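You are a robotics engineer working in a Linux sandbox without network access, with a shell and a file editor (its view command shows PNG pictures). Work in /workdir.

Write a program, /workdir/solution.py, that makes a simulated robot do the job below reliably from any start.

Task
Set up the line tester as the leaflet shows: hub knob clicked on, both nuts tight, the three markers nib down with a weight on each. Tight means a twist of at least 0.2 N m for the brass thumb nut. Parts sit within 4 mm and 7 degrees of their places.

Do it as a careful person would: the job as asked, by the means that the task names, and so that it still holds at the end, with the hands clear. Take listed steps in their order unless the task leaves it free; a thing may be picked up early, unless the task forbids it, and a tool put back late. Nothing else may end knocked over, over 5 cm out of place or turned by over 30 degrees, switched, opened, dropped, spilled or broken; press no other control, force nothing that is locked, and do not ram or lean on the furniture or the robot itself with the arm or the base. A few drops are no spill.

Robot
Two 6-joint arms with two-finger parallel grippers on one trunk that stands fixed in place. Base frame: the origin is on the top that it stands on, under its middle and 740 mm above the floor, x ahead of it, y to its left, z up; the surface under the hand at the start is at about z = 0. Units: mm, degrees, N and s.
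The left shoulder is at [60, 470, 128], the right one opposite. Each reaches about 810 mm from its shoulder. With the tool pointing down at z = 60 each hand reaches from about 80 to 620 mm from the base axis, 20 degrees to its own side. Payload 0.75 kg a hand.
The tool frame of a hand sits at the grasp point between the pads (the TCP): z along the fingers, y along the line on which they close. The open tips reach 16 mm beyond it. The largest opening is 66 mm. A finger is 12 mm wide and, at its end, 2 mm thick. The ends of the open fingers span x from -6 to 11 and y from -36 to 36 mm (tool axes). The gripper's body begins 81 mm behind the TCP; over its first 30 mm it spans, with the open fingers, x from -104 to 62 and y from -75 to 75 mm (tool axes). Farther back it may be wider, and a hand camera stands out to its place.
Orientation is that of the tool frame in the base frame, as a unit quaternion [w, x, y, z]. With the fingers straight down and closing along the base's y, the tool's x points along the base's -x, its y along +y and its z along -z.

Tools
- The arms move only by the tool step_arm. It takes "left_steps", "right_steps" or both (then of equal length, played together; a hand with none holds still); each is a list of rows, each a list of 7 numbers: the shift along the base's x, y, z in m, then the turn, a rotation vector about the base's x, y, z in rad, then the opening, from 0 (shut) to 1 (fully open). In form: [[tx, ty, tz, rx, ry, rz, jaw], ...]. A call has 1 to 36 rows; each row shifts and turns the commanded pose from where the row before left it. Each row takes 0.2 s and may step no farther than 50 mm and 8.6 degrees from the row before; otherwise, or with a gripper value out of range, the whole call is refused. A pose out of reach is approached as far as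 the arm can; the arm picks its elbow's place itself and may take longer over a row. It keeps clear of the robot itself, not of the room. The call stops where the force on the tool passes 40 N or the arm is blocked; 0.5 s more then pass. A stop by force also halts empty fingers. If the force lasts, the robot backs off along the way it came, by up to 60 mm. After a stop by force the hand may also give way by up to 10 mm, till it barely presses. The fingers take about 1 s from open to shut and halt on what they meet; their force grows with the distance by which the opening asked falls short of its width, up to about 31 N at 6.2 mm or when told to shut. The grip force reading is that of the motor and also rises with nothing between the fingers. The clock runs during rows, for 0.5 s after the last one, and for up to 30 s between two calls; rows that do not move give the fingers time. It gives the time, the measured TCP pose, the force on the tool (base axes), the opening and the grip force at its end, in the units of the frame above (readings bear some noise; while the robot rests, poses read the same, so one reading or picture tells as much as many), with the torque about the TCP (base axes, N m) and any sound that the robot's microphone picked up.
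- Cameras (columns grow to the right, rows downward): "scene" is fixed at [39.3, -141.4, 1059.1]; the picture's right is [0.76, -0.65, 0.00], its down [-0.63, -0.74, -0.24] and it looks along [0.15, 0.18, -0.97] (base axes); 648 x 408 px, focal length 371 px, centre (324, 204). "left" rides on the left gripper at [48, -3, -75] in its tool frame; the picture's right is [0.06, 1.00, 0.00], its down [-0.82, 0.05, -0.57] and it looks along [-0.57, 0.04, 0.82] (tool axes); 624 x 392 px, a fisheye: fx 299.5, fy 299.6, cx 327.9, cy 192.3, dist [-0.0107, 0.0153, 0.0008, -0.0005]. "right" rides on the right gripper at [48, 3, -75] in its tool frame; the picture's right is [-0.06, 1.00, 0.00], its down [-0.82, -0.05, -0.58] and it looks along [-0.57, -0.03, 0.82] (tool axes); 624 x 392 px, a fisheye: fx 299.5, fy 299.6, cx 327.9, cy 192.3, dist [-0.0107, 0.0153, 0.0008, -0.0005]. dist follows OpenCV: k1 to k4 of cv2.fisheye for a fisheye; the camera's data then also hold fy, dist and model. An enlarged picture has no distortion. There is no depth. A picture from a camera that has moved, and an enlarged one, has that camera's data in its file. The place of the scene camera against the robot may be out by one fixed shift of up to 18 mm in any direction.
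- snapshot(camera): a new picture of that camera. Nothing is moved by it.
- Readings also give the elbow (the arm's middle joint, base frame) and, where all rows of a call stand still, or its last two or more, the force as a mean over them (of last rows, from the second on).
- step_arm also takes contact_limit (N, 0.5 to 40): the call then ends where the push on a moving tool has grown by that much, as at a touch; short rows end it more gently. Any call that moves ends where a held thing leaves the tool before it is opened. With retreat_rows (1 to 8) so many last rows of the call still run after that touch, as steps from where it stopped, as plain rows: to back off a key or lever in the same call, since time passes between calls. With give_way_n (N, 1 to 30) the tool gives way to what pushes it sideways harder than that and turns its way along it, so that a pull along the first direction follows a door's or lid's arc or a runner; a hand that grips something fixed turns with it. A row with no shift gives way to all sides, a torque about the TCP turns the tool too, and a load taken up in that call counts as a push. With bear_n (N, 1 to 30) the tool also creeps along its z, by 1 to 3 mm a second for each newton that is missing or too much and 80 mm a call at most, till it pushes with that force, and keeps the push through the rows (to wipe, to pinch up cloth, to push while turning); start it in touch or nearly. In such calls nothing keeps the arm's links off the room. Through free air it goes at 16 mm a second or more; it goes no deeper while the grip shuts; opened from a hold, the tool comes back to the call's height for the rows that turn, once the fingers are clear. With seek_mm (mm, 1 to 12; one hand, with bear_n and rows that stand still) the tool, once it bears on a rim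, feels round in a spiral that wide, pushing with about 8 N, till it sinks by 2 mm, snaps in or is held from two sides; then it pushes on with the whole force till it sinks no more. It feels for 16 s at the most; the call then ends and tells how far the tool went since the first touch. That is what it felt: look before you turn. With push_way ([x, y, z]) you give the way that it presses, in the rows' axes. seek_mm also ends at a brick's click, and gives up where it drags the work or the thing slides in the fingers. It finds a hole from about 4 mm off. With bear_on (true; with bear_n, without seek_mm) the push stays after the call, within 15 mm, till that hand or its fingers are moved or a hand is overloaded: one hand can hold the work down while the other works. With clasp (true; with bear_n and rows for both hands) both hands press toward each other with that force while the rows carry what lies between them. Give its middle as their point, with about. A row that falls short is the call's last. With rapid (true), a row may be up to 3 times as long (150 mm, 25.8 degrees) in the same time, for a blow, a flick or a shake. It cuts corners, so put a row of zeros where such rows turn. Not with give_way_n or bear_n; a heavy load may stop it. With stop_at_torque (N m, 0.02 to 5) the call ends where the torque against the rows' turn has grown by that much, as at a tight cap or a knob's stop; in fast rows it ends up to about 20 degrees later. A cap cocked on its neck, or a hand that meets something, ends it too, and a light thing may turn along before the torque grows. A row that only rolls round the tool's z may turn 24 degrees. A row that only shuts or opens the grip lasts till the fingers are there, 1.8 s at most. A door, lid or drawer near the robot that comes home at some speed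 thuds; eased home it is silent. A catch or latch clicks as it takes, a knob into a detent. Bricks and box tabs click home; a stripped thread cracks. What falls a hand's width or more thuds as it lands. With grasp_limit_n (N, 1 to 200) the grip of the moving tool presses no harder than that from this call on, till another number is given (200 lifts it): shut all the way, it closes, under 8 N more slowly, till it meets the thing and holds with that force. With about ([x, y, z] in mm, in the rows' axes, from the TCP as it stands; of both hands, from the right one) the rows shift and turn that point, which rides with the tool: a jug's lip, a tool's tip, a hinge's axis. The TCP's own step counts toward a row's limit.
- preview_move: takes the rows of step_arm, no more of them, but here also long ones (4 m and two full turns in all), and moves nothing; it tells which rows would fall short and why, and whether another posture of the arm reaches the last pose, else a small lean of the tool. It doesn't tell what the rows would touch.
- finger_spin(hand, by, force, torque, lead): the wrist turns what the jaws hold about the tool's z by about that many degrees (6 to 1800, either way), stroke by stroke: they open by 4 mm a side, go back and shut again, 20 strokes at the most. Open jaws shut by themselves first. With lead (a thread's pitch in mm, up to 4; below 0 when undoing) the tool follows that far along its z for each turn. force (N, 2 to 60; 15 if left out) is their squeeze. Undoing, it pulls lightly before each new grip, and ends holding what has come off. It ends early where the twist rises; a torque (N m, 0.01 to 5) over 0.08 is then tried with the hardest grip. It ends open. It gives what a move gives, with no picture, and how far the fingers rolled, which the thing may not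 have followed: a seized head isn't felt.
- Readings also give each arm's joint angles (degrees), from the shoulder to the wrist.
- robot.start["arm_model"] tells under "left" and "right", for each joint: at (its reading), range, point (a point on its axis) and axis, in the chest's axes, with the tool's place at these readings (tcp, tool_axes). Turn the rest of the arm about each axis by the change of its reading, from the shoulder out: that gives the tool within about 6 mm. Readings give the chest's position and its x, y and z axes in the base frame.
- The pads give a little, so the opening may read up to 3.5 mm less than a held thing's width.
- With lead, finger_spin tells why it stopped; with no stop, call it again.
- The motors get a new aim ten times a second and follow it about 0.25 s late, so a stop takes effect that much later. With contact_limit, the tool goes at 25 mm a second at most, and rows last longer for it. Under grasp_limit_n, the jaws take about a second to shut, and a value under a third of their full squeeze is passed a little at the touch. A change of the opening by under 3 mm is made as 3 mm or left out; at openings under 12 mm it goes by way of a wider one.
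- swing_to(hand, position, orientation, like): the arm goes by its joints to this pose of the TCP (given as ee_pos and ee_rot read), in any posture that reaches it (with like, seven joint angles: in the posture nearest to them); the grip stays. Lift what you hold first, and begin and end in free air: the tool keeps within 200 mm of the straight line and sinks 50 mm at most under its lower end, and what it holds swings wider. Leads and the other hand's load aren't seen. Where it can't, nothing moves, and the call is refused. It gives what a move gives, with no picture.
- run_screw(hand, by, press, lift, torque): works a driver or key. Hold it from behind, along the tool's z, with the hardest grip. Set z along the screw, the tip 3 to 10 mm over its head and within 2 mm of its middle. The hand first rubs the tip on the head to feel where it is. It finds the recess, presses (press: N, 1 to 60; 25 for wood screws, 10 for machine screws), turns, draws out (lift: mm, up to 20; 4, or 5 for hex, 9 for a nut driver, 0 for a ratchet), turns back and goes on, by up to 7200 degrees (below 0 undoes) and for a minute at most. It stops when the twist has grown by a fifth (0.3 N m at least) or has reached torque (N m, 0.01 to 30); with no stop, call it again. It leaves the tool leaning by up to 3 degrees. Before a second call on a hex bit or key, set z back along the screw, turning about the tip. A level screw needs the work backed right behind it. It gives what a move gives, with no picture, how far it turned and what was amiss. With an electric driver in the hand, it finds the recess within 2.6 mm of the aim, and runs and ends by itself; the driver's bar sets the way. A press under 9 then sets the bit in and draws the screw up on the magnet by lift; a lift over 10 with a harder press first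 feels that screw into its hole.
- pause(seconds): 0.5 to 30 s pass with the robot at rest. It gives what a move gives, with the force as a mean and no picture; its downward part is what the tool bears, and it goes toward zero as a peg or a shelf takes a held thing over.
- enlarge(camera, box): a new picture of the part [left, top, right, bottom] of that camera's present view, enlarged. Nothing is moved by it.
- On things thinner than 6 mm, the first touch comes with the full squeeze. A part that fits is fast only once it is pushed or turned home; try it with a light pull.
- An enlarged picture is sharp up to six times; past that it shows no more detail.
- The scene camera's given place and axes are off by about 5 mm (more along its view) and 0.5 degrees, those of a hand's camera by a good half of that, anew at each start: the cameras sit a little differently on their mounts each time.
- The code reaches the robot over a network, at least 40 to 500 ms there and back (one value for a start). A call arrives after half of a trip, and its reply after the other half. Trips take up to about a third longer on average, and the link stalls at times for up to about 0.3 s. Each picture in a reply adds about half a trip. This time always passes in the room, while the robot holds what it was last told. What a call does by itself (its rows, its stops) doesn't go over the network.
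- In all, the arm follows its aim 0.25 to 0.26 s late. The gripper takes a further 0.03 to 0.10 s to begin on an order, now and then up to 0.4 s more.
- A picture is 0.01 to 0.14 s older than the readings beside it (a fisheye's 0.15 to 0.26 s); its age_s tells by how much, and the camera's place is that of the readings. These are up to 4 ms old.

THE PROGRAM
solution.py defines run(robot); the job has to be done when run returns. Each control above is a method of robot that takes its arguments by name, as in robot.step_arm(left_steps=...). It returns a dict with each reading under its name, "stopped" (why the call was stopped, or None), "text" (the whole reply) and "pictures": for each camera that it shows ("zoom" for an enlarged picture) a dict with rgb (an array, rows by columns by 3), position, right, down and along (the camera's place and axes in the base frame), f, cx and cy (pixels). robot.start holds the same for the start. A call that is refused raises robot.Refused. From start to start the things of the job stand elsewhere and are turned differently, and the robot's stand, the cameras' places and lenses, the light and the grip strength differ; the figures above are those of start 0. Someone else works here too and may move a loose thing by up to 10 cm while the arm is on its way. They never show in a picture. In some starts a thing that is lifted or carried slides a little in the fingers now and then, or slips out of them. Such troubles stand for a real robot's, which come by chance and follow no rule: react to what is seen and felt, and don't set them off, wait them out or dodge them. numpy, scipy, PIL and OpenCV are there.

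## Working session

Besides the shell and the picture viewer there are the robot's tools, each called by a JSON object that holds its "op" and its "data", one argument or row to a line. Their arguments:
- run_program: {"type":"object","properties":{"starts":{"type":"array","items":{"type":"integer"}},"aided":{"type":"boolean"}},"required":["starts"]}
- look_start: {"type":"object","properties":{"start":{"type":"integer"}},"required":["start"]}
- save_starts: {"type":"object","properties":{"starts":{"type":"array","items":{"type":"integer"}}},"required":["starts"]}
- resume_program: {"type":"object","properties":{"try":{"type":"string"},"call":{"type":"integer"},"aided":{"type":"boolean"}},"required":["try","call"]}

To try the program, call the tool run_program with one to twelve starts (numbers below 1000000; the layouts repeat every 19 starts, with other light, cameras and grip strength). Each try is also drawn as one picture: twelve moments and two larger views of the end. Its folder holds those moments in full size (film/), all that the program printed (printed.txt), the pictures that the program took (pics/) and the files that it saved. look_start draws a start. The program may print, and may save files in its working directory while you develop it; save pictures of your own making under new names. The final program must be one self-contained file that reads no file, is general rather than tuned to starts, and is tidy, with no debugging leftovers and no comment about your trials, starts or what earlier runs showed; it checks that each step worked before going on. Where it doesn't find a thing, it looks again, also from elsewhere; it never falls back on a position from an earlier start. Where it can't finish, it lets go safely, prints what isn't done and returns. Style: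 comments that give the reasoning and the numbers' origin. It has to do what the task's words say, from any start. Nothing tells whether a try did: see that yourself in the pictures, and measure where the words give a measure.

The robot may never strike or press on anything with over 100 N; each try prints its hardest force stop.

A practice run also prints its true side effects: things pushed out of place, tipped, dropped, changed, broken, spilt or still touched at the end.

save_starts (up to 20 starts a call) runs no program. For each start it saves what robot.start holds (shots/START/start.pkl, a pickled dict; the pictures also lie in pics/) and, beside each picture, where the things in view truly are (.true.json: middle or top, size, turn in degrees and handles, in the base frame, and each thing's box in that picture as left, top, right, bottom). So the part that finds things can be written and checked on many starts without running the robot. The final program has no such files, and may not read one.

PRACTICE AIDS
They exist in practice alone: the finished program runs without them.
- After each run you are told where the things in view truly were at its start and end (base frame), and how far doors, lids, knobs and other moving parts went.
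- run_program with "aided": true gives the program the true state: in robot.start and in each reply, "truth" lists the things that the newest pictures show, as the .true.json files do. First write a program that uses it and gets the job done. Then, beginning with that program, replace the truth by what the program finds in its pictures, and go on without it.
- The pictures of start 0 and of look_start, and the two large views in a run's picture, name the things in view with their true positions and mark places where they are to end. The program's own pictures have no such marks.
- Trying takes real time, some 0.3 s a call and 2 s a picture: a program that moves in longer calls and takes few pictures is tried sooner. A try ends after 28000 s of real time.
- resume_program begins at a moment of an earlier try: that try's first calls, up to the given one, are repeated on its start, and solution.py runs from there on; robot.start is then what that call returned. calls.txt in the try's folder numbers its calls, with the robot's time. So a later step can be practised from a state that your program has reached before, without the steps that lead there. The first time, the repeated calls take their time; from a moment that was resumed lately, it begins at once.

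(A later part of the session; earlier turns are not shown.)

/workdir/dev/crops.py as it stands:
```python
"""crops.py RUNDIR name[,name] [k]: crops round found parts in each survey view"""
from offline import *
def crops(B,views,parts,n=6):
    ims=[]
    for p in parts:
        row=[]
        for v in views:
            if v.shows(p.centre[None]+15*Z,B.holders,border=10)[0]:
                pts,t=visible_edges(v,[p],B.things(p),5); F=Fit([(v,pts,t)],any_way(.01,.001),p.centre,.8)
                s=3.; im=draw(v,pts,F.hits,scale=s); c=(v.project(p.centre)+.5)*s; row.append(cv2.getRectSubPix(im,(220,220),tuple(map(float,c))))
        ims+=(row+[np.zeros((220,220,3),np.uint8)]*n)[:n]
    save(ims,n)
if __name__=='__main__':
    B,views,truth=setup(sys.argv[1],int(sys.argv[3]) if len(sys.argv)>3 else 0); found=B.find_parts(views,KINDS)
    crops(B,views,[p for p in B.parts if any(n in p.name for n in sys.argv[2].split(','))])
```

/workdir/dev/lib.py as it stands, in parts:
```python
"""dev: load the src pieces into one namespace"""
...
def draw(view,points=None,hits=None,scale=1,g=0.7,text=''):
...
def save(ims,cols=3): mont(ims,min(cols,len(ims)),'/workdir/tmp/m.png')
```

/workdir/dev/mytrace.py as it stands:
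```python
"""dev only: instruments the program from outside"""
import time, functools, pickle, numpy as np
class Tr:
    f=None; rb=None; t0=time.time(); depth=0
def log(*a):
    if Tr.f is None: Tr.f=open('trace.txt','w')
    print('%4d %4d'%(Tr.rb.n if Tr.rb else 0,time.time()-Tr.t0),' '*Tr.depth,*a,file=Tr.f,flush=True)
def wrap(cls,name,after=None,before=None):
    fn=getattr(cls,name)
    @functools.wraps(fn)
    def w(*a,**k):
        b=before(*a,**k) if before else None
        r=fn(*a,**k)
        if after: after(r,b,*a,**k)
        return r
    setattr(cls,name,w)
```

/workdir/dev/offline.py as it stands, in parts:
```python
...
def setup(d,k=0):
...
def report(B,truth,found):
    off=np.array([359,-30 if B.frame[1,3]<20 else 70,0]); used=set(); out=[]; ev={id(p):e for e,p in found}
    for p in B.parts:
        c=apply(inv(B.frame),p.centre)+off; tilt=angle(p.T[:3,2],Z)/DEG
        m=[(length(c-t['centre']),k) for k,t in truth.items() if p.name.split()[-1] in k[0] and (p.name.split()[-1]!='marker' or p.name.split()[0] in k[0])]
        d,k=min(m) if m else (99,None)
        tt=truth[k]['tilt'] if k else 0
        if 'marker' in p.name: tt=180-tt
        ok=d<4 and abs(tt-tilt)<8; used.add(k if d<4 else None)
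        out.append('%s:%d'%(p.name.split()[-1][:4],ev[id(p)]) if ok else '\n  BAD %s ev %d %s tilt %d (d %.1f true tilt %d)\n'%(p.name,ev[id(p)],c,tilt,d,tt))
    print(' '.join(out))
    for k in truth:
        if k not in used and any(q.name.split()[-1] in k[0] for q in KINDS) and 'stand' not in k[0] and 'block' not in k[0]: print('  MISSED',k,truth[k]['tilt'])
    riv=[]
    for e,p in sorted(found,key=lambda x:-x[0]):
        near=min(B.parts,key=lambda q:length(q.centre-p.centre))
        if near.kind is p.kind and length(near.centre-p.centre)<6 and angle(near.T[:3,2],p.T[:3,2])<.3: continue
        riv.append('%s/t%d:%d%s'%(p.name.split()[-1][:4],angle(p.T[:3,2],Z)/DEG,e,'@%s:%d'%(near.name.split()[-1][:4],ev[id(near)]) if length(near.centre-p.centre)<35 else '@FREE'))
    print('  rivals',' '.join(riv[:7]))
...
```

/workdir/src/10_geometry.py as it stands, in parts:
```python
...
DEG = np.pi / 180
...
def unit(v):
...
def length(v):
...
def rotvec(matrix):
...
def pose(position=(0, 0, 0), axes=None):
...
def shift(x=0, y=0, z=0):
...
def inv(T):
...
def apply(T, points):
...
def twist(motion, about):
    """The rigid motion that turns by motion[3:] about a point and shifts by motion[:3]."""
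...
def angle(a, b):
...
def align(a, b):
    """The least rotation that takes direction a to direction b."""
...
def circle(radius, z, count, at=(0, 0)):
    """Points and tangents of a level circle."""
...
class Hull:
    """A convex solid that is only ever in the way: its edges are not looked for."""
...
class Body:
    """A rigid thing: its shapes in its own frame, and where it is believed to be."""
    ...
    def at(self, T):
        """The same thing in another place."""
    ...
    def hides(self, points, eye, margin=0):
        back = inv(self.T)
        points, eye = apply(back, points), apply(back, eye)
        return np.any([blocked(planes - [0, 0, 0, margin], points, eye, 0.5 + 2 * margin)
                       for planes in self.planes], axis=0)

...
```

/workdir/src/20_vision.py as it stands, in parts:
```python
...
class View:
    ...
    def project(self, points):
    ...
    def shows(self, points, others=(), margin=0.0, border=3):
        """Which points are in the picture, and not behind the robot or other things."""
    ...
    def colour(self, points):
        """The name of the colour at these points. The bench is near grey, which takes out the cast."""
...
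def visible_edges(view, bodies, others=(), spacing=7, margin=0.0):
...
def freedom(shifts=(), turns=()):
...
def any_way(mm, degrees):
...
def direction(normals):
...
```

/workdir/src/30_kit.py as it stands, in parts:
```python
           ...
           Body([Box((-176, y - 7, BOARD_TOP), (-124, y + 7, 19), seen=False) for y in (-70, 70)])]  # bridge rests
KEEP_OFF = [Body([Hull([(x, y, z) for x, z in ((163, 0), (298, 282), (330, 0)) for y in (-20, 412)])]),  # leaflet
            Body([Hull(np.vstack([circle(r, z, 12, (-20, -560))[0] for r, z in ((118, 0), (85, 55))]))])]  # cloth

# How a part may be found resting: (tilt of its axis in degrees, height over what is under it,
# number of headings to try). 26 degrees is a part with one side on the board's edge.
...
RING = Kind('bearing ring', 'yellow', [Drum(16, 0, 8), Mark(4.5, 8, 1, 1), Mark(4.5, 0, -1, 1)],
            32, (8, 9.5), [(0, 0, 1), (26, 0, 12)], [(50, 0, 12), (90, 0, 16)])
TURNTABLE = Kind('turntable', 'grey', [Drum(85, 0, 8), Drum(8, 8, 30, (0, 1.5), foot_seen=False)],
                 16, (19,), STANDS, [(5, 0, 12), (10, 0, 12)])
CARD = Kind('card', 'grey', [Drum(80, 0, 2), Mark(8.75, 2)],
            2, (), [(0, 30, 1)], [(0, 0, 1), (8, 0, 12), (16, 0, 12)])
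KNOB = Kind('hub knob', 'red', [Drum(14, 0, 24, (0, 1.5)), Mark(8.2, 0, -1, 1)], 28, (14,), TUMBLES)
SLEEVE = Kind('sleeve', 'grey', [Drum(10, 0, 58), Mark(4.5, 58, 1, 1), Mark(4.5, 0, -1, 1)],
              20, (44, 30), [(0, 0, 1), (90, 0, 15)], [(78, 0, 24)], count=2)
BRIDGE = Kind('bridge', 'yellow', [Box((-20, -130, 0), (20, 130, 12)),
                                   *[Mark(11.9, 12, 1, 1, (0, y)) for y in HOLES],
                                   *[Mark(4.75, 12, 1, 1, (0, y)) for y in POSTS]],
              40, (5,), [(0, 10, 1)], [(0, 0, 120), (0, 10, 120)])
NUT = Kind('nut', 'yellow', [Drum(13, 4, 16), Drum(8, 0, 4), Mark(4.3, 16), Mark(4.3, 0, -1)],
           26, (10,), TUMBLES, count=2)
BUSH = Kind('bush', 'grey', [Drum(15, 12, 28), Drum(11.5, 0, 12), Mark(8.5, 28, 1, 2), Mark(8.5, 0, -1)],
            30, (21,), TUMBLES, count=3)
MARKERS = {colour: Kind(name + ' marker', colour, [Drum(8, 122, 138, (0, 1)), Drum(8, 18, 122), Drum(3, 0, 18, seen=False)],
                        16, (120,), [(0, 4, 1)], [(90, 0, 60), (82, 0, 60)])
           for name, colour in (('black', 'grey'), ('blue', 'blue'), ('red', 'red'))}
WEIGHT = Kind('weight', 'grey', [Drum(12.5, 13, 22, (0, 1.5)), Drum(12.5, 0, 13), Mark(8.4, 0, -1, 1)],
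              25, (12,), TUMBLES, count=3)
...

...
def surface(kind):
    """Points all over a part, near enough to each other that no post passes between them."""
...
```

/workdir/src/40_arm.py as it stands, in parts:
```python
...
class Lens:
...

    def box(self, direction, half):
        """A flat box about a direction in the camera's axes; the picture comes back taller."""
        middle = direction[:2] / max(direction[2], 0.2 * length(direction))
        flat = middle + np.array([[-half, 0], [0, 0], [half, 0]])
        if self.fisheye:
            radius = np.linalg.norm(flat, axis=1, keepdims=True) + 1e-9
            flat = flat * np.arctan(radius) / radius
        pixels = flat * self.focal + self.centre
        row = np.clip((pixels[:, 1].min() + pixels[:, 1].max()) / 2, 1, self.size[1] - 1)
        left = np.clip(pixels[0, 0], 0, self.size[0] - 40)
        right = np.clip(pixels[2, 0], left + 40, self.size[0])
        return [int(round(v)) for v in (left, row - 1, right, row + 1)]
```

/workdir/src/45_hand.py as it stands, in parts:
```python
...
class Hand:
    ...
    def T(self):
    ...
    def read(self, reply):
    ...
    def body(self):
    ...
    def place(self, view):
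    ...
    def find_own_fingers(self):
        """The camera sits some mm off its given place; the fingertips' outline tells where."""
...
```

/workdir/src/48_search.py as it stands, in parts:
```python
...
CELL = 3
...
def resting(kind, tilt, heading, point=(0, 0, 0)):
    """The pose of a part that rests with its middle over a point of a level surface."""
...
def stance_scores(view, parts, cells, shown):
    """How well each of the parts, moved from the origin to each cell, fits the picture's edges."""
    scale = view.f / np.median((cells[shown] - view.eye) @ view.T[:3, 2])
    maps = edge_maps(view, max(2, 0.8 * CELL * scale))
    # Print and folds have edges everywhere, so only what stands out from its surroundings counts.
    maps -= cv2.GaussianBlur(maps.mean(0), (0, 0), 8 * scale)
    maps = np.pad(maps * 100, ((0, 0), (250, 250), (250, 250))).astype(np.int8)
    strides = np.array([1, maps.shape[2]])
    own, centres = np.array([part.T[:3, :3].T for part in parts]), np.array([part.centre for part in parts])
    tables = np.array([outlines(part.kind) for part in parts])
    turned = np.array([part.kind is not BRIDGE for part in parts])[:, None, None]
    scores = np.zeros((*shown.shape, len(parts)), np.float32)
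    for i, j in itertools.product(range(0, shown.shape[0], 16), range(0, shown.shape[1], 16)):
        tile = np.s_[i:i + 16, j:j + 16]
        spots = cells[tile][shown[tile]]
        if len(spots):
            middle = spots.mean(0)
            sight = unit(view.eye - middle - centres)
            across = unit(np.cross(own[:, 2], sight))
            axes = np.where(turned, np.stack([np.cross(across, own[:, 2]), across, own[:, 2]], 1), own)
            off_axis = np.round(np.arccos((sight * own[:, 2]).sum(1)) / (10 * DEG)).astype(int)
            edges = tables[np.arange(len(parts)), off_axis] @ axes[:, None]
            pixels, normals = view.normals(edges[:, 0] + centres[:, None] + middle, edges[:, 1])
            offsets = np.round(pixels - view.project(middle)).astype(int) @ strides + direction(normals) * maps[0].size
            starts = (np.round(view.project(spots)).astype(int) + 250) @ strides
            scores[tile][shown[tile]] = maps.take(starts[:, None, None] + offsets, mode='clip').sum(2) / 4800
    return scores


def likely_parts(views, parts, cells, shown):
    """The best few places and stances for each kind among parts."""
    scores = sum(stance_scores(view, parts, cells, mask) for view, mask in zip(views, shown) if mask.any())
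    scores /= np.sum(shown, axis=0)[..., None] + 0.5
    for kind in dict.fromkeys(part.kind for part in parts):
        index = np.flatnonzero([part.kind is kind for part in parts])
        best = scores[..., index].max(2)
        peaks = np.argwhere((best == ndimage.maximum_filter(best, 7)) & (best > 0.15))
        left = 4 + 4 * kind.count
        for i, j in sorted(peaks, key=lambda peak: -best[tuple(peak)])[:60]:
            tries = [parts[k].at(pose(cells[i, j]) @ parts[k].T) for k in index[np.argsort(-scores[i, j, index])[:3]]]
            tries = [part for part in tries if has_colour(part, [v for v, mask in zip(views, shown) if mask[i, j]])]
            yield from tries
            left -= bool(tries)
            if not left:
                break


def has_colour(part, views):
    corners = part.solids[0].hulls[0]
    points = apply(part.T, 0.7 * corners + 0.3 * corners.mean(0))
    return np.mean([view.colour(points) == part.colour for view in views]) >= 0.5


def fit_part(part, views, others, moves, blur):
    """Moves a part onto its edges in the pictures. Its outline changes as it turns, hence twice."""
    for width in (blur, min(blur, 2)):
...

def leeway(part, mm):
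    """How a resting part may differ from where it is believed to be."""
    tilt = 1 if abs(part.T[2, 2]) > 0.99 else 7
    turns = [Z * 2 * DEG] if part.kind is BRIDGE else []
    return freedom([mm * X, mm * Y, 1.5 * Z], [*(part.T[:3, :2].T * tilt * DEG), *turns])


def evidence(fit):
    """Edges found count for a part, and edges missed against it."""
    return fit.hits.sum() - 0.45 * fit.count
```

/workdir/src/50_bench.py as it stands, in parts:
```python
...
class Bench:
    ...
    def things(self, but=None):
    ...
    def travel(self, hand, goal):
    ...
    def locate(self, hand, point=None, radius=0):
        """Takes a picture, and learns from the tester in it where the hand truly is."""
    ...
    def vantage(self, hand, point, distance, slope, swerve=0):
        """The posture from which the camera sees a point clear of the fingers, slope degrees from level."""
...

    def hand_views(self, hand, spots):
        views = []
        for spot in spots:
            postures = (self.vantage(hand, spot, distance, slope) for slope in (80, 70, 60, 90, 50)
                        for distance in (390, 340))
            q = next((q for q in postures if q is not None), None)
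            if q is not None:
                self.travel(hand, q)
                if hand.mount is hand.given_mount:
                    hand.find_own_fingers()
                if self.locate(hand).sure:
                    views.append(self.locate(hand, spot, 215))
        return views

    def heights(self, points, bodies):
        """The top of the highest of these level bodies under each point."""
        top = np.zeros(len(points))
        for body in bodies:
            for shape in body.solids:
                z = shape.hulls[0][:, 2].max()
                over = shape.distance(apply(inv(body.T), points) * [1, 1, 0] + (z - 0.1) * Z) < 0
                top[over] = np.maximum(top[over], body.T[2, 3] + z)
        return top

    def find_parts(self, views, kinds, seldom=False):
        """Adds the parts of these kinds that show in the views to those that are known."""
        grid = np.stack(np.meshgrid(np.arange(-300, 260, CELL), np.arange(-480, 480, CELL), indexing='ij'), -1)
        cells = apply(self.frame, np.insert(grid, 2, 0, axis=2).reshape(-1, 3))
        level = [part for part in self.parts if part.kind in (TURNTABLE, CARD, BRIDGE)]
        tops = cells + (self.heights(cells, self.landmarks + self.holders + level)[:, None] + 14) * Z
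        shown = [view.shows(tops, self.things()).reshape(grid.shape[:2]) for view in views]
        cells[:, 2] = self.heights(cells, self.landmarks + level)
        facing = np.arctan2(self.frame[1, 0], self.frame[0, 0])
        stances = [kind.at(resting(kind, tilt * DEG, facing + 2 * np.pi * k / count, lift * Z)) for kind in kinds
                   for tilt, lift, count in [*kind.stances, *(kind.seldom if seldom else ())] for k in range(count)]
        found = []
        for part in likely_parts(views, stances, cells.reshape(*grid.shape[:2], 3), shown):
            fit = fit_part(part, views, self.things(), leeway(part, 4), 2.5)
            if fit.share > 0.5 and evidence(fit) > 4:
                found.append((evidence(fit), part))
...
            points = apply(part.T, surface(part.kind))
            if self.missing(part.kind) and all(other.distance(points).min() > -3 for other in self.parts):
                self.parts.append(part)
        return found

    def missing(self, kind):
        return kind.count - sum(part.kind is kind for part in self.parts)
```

View /workdir/tmp/m.png

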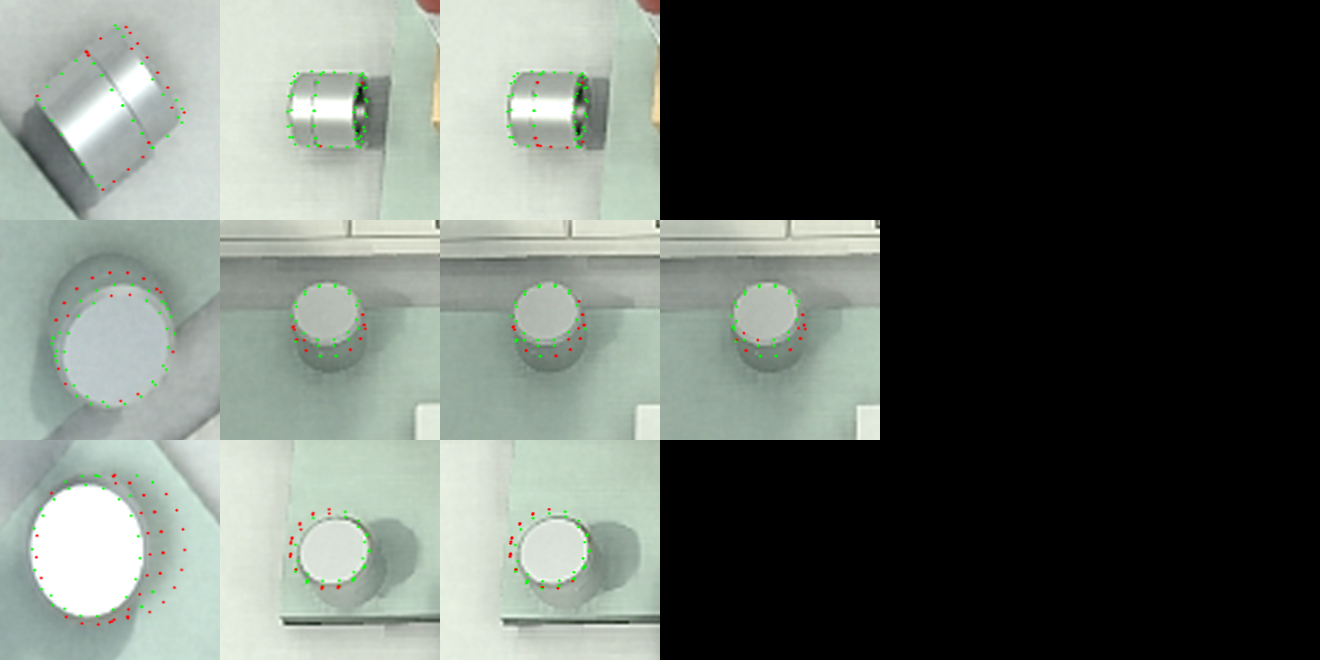

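```bash
cd /workdir && python - <<'E'
p='/workdir/src/48_search.py'; s=open(p).read()
a=s.index('def likely_parts'); b=s.index('def has_colour')
s=s[:a]+'''def likely_parts(views, parts, cells, shown):
    """The best few places for each kind and tilt among parts, each with the views that show it."""
    scores = sum(stance_scores(view, parts, cells, mask) for view, mask in zip(views, shown) if mask.any())
    scores /= np.sum(shown, axis=0)[..., None] + 0.5
    groups = [(part.kind, round(part.T[2, 2], 2)) for part in parts]
    for group in dict.fromkeys(groups):
        index = np.flatnonzero([each == group for each in groups])
        best = scores[..., index].max(2)
        peaks = np.argwhere((best == ndimage.maximum_filter(best, 7)) & (best > 0.15))
        left = 1 + 3 * group[0].count
        for i, j in sorted(peaks, key=lambda peak: -best[tuple(peak)])[:60]:
            seen_in = [view for view, mask in zip(views, shown) if mask[i, j]]
            part = parts[index[scores[i, j, index].argmax()]]
            part = part.at(pose(cells[i, j]) @ part.T)
            if has_colour(part, seen_in):
                yield part, seen_in
                left -= 1
            if not left:
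                break


def end_for_end(part):
    return part.at(part.T @ twist(np.r_[0, 0, 0, np.pi * (Z if part.kind is BRIDGE else X)], part.middle))


'''+s[b:]
s=s.replace("tilt = 1 if abs(part.T[2, 2]) > 0.99 else 7","tilt = 7 if abs(part.T[2, 2]) < 0.997 else 1.5 if part.kind in MARKERS.values() else 0.1")
open(p,'w').write(s)
p='/workdir/src/10_geometry.py'; s=open(p).read()
s=s.replace("points, eye, 0.5 + 2 * margin)","points, eye, 2 + 2 * margin)")
open(p,'w').write(s)
p='/workdir/src/50_bench.py'; s=open(p).read()
a=s.index('    def find_parts'); b=s.index('    def missing')
s=s[:a]+'''    def is_borne(self, part):
        """Whether a part could rest so: on something, not in it, and propped up if it leans."""
        points = apply(part.T, surface(part.kind))
        if min(body.distance(points).min() for body in [self.furniture[0], self.landmarks[0]]) < -3:
            return False
        gap = np.min([body.distance(points) for body in [self.furniture[0], *self.things(part)]], axis=0)
        touching = points[gap < 3, 2]
        return len(touching) > 0 and (np.ptp(touching) > 6 or not 0.12 < abs(part.T[2, 2]) < 0.99)

    def fit_resting(self, part, views, mm, blur):
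        fit = fit_part(part, views, self.things(part), leeway(part, mm), blur)
        if 0.98 < abs(part.T[2, 2]) < 0.9999 and part.size < 40:  # small parts lean by 20 degrees or not at all
            upright = align(part.T[:3, 2], np.sign(part.T[2, 2]) * Z)
            part.T = twist(np.r_[0, 0, 0, rotvec(upright)], part.centre) @ part.T
            fit = fit_part(part, views, self.things(part), leeway(part, 2), 2)
        return fit

    def find_parts(self, views, kinds, seldom=False):
        """Adds the parts of these kinds that show in the views to those that are known."""
        grid = np.stack(np.meshgrid(np.arange(-300, 260, CELL), np.arange(-480, 480, CELL), indexing='ij'), -1)
        cells = apply(self.frame, np.insert(grid, 2, 0, axis=2).reshape(-1, 3))
        level = [part for part in self.parts if part.kind in FLAT]
        tops = cells + (self.heights(cells, self.landmarks + self.holders + level)[:, None] + 14) * Z
        shown = [view.shows(tops, self.things(), border=12) for view in views]
        # Pictures from the same place tell the same, so a cell counts in the one it is most central in.
        off = [np.where(mask, np.abs(view.project(tops) / view.size - 0.5).max(1), 9) for view, mask in zip(views, shown)]
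        for (a, view), (b, other) in itertools.permutations(enumerate(views), 2):
            if length(view.eye - other.eye) < 20:
                shown[a] &= off[a] <= off[b]
        shown = [mask.reshape(grid.shape[:2]) for mask in shown]
        cells[:, 2] = self.heights(cells, self.landmarks + level)
        facing = np.arctan2(self.frame[1, 0], self.frame[0, 0])
        stances = [kind.at(resting(kind, tilt * DEG, facing + 2 * np.pi * k / count, lift * Z)) for kind in kinds
                   for tilt, lift, count in [*kind.stances, *(kind.seldom if seldom else ())] for k in range(count)]
        found = []
        for guess, seen_in in likely_parts(views, stances, cells.reshape(*grid.shape[:2], 3), shown):
            either_way = guess.kind is BRIDGE or abs(guess.T[2, 2]) < 0.3
            for part in [guess, end_for_end(guess)][:1 + either_way]:
                if self.is_borne(part):
                    fit = self.fit_resting(part, seen_in, 4, 2.5)
                    if evidence(fit) > 3 and self.is_borne(part):
                        found.append((evidence(fit) / len(seen_in) ** 0.5, part))
        for _, part in sorted(found, key=lambda entry: -entry[0]):
            points = apply(part.T, surface(part.kind))
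            if self.missing(part.kind) and all(other.distance(points).min() > -3 for other in self.parts):
                self.parts.append(part)
        return found

'''+s[b:]
a=s.index('    def hand_views'); b=s.index('    def heights')
s=s[:a]+'''    def hand_views(self, hand, spots):
        """Goes over each spot, and takes a picture of every spot that shows well from there."""
        views = []
        for spot in spots:
            postures = (self.vantage(hand, spot, distance, slope) for slope in (80, 70, 60, 90, 50)
                        for distance in (390, 340))
            q = next((q for q in postures if q is not None), None)
            if q is None:
                continue
            self.travel(hand, q)
            if hand.mount is hand.given_mount:
                hand.find_own_fingers()
            wide = self.locate(hand)
            for other in spots[wide.shows(spots)] if wide.sure else ():
                if unit(wide.eye - other)[2] > 0.7 and hand.lens.covers(apply(inv(wide.T), other)):
                    views.append(self.locate(hand, other, 200))
            for view in views:
                if length(view.eye - wide.eye) < 20:
                    hand.place(view)
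        return views

'''+s[b:]
open(p,'w').write(s)
p='/workdir/src/30_kit.py'; s=open(p).read()
s=s.replace("KINDS = [RING, TURNTABLE, CARD, KNOB, SLEEVE, BRIDGE, NUT, BUSH, *MARKERS.values(), WEIGHT]","FLAT = [TURNTABLE, CARD, BRIDGE]  # others may come to lie on these\nSMALL = [RING, KNOB, SLEEVE, NUT, BUSH, *MARKERS.values(), WEIGHT]")
open(p,'w').write(s)
p='/workdir/src/40_arm.py'; s=open(p).read()
s=s.replace('''    def box(self''','''    def covers(self, direction):
        off_axis = unit(direction[:2]) * angle(direction, Z)
        return bool(np.all(np.abs(off_axis * self.focal) < self.size / 2))

    def box(self''')
open(p,'w').write(s)
for p in ('dev/offline.py','dev/crops.py'):
    s=open(p).read(); s=s.replace("found=B.find_parts(views,KINDS)","found=B.find_parts(views,FLAT)+B.find_parts(views,SMALL)").replace("KINDS","FLAT+SMALL").replace("ok=d<4 and abs(tt-tilt)<8","ok=(d<4 or p.kind is NUT and not m) and abs(tt-tilt)<8"); open(p,'w').write(s)
E
python dev/offline.py runs/007_start5 runs/007_start6
```

```text
runs/007_start5 12 views 9s ['red marker', 'weight']
brid:208 card:141 turn:76 bush:50 ring:44 bush:43 bush:42 mark:36 mark:35 nut:34 nut:28 slee:27 slee:26 knob:23 weig:12 weig:6
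  MISSED ('steel weight', (277.0, 369.0, 12.0)) 90
  MISSED ('red sample marker', (268.0, 305.0, 82.0)) 179
  rivals slee/t90:25@slee:26 brid/t0:21@FREE nut/t179:10@nut:34 nut/t179:6@nut:28 brid/t0:5@FREE brid/t0:5@FREE bush/t179:4@bush:42
runs/007_start6 12 views 9s []
brid:183 card:131 turn:112 bush:41 bush:39 ring:36 nut:35 mark:32 bush:32 knob:30 mark:30 mark:27 nut:24 slee:21 weig:16 weig:15 
  BAD sleeve ev 9 [531.87 450.6   10.42] tilt 84 (d 526.6 true tilt 90)
 weig:8
  MISSED ('spacer sleeve', (532.0, -76.0, 10.0)) 90
  rivals brid/t0:11@FREE slee/t95:9@slee:9 weig/t179:7@bush:39 slee/t91:7@FREE slee/t89:6@FREE nut/t179:6@nut:24 brid/t0:5@FREE
```

```bash
cd /workdir && python - <<'E'
p='/workdir/src/50_bench.py'; s=open(p).read()
s=s.replace('''                if self.is_borne(part):
                    fit = self.fit_resting(part, seen_in, 4, 2.5)
                    if evidence(fit) > 3 and self.is_borne(part):
                        found.append((evidence(fit) / len(seen_in) ** 0.5, part))''','''                fit = self.fit_resting(part, seen_in, 4, 2.5)
                if evidence(fit) > 3 and self.is_borne(part):
                    found.append((evidence(fit) / len(seen_in) ** 0.5, part))''')
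s=s.replace("for body in [self.furniture[0], self.landmarks[0]]) < -3:","for body in (self.furniture[0], self.landmarks[0], self.holders[-1])) < -3:")
open(p,'w').write(s)
p='/workdir/src/30_kit.py'; s=open(p).read()
a=s.index('KEEP_OFF ='); b=s.index('# How a part may')
s=s[:a]+'''KEEP_OFF = [Body([Hull(np.vstack([circle(r, z, 12, (-20, -560))[0] for r, z in ((118, 0), (85, 55))]))]),  # cloth
            Body([Hull([(x, y, z) for x, z in ((163, 0), (298, 282), (330, 0)) for y in (-20, 412)])])]  # leaflet

'''+s[b:]
open(p,'w').write(s)
E
cat > tmp/d1.py <<'E'
import sys; sys.path.insert(0,'/workdir/dev')
from crops import *
import lib, mytrace
B,views,truth=setup(sys.argv[1]); P=np.array(eval(sys.argv[2]),float); got=[]
off=np.array([359,-30 if B.frame[1,3]<20 else 70,0])
def aft(r,b,s,part,vs,*a):
    c=apply(inv(B.frame),part.centre)+off
    if np.linalg.norm(P-c,axis=1).min()<14: print(part.name,c,round(angle(part.T[:3,2],Z)/DEG),len(vs),round(r.share,2),r.count,round(evidence(r),1),B.is_borne(part)); got.append((evidence(r),np.linalg.norm(P-c,axis=1).argmin(),part))
mytrace.wrap(Bench,'fit_resting',aft)
B.find_parts(views,FLAT); B.find_parts(views,SMALL)
B.parts=[p for p in B.parts if p.kind in FLAT]
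crops(B,views,[max([g for g in got if g[1]==k],key=lambda g:g[0])[2] for k in set(g[1] for g in got)])
E
python tmp/d1.py runs/007_start5 "[(277,369,12),(268,305,82)]"; python tmp/d1.py runs/007_start6 "[(532,-76,10),(532,450,10),(195,296,20)]"
```

```text
bush [273.68 366.23  12.92] 0 2 0.36 123 -11.4 True
bush [270.32 364.19  16.25] 32 2 0.36 116 -10.9 True
bush [275.97 364.79  17.05] 85 2 0.48 105 2.8 True
bush [276.1  362.92  13.48] 97 2 0.34 120 -12.7 True
bush [275.72 366.79  16.13] 180 2 0.4 139 -7.3 True
weight [276.88 370.25   9.54] 0 2 0.38 127 -8.7 True
weight [277.87 371.4   12.77] 20 2 0.4 125 -6.8 False
weight [276.62 370.3   10.36] 80 2 0.51 130 8.4 False
weight [279.38 370.15   9.43] 83 2 0.53 121 10.3 False
weight [278.36 370.33  10.93] 180 2 0.35 145 -15.1 True
sleeve [531.8 -77.5   9.9] 89 3 0.53 148 11.3 True
sleeve [531.94 -77.33   9.62] 91 3 0.53 152 12.3 True
sleeve [531.87 450.6   10.42] 84 3 0.71 65 17.0 False
sleeve [531.82 450.46  10.55] 95 3 0.7 64 16.3 False
bush [194.88 294.24  23.84] 0 3 0.31 190 -27.5 True
bush [197.3  295.47  20.93] 12 3 0.29 185 -29.1 False
bush [194.9  295.22  18.7 ] 180 3 0.34 213 -23.8 False
weight [195.  295.8  19.7] 0 3 0.59 201 28.6 True
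weight [195.   295.81  19.66] 0 3 0.58 203 26.8 True
weight [196.24 297.31  19.55] 180 3 0.4 218 -11.2 True
```

```bash
cd /workdir && cat > tmp/d2.py <<'E'
import sys; sys.path.insert(0,'/workdir/dev')
from crops import *
B,views,truth=setup('runs/007_start5'); off=np.array([359,-30,0])
B.parts=[WEIGHT.at(B.frame@resting(WEIGHT,np.pi/2,87*DEG,np.array([277,369,0])-off)),MARKERS['red'].at(B.frame@shift(-91,335,13))]
ims=[]
for v in (views[6],views[7],views[11]):
    p,t=visible_edges(v,B.parts+B.landmarks,B.holders); F=Fit([(v,p,t)],any_way(.01,.001),v.eye,.8); ims.append(draw(v,p,F.hits))
save(ims)
E
python tmp/d2.py
```

```text
(no output)
```

View /workdir/tmp/m.png

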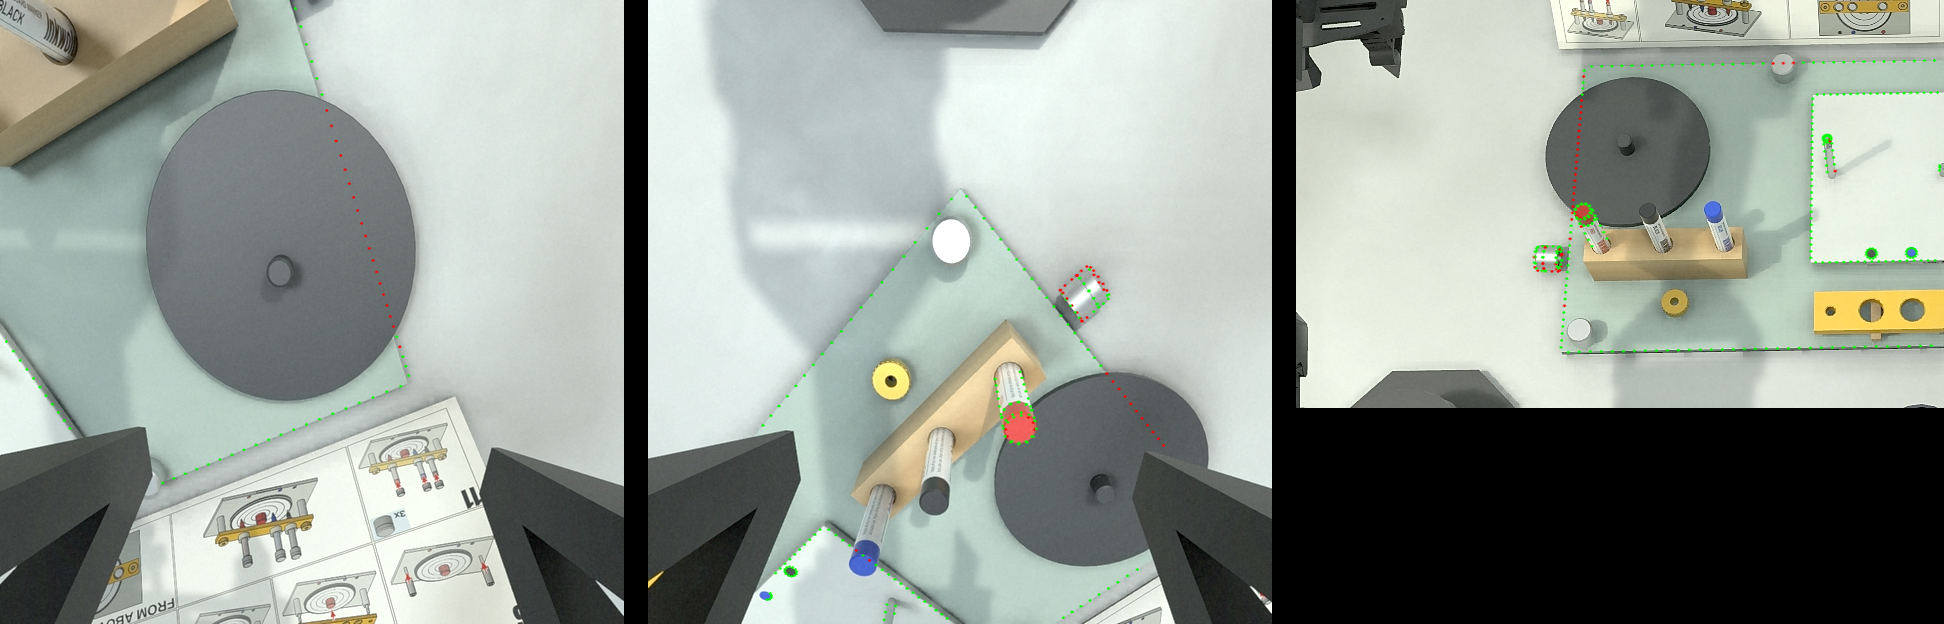

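```bash
cd /workdir && python - <<'E'
p='/workdir/src/48_search.py'; s=open(p).read()
s=s.replace('''    return np.mean([view.colour(points) == part.colour for view in views]) >= 0.5''','''    votes = [view.colour(points) == part.colour for view in views if view.shows(points).all()]
    return 2 * sum(votes) >= max(len(votes), 1)''')
a=s.index('def leeway'); b=s.index('def evidence')
s=s[:a]+'''def leeway(part, mm):
    """How a resting part may differ from where it is believed to be."""
    axis = part.T[:3, 2]
    if abs(axis[2]) < 0.05:
        turns = [8 * Z, 0.5 * np.cross(axis, Z)]
    elif abs(axis[2]) < 0.997:
        turns = [*(7 * part.T[:3, :2].T)]
    else:
        turns = [*(part.T[:3, :2].T * (1.5 if part.kind in MARKERS.values() else 0.1))]
    return freedom([mm * X, mm * Y, Z], np.array(turns + [2 * Z] * (part.kind is BRIDGE)) * DEG)


'''+s[b:]
open(p,'w').write(s)
p='/workdir/src/50_bench.py'; s=open(p).read()
s=s.replace("self.locate(hand, other, 200)","self.locate(hand, other, 230)")
open(p,'w').write(s)
E
python dev/offline.py runs/007_start5 runs/007_start6
```

```text
runs/007_start5 12 views 10s ['red marker']
brid:207 card:141 turn:77 bush:50 ring:44 bush:43 bush:42 mark:37 mark:35 nut:34 nut:28 slee:27 slee:24 knob:24 weig:12 weig:6 weig:2
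  MISSED ('red sample marker', (268.0, 305.0, 82.0)) 179
  rivals slee/t90:23@slee:24 brid/t0:21@FREE nut/t179:11@nut:34 nut/t179:6@nut:28 brid/t0:5@FREE brid/t0:5@FREE bush/t179:5@bush:42
runs/007_start6 12 views 10s []
brid:183 card:131 turn:112 bush:42 bush:39 ring:36 nut:35 mark:32 bush:32 knob:30 mark:29 mark:27 nut:24 slee:21 weig:15 weig:15 slee:13 weig:9
  rivals brid/t0:10@FREE slee/t90:7@slee:13 weig/t179:7@bush:39 nut/t179:6@nut:24 bush/t179:5@bush:32 brid/t0:4@FREE knob/t179:3@knob:30
```

```bash
cd /workdir && cat > tmp/d2.py <<'E'
import sys; sys.path.insert(0,'/workdir/dev')
from crops import *
import lib
B,views,truth=setup('runs/007_start5'); off=np.array([359,-30,0])
hc=lib.has_colour; n=[0]
def f(part,vs):
    r=hc(part,vs); n[0]+=1
    if n[0]<8 or r: print(apply(inv(B.frame),part.centre),len(vs),r,[(views.index(v),v.colour(apply(part.T,[(0,0,130)]))) for v in vs])
    return r
lib.has_colour=f
print([(round(e),p.centre) for e,p in B.find_parts(views,[MARKERS['red']])])
E
python tmp/d2.py
```

```text
[-93.  216.   81.5] 3 False [(4, 'blue'), (7, 'blue'), (11, 'blue')]
[-93.  279.   81.5] 2 False [(7, 'grey'), (11, 'grey')]
[-162.   369.    81.5] 2 False [(7, 'grey'), (11, 'grey')]
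[-78.  342.   81.5] 2 False [(7, 'grey'), (11, 'grey')]
[]
```

```bash
cd /workdir && python - <<'E'
p='/workdir/src/48_search.py'; s=open(p).read()
s=s.replace("range(0, shown.shape[0], 16), range(0, shown.shape[1], 16)","range(0, shown.shape[0], 12), range(0, shown.shape[1], 12)").replace("np.s_[i:i + 16, j:j + 16]","np.s_[i:i + 12, j:j + 12]  # within these 36 mm a part looks the same")
s=s.replace('''            offsets = np.round(pixels - view.project(middle)).astype(int) @ strides + direction(normals) * maps[0].size
            starts = (np.round(view.project(spots)).astype(int) + 250) @ strides
            scores[tile][shown[tile]] = maps.take(starts[:, None, None] + offsets, mode='clip').sum(2) / 4800''','''            offsets = np.round(pixels - view.project(middle + centres)[:, None]).astype(int) @ strides
            offsets += direction(normals) * maps[0].size
            starts = (np.round(view.project(spots[:, None] + centres)).astype(int) + 250) @ strides
            scores[tile][shown[tile]] = maps.take(starts[..., None] + offsets, mode='clip').sum(2) / 4800''')
open(p,'w').write(s)
E
python dev/offline.py runs/007_start5 runs/007_start6
```

```text
runs/007_start5 12 views 11s []
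brid:207 card:147 turn:76 bush:50 ring:44 bush:43 bush:42 mark:36 nut:34 mark:34 nut:28 slee:27 mark:27 slee:24 knob:24 weig:12 
  BAD weight ev 10 [277.89 360.64  11.89] tilt 90 (d 8.4 true tilt 90)
 weig:6
  MISSED ('steel weight', (277.0, 369.0, 12.0)) 90
  rivals slee/t90:23@slee:24 brid/t0:21@FREE nut/t179:11@nut:34 nut/t179:6@nut:28 brid/t0:5@FREE brid/t0:5@FREE bush/t179:5@bush:42
runs/007_start6 12 views 12s []
brid:183 card:129 turn:112 bush:42 bush:39 ring:36 nut:35 mark:32 bush:32 mark:30 knob:30 mark:27 nut:24 slee:21 weig:15 weig:15 slee:14 weig:9
  rivals slee/t89:13@slee:14 brid/t0:10@FREE brid/t0:8@FREE weig/t179:7@bush:39 nut/t179:6@nut:24 bush/t179:5@bush:32 brid/t0:4@FREE
```

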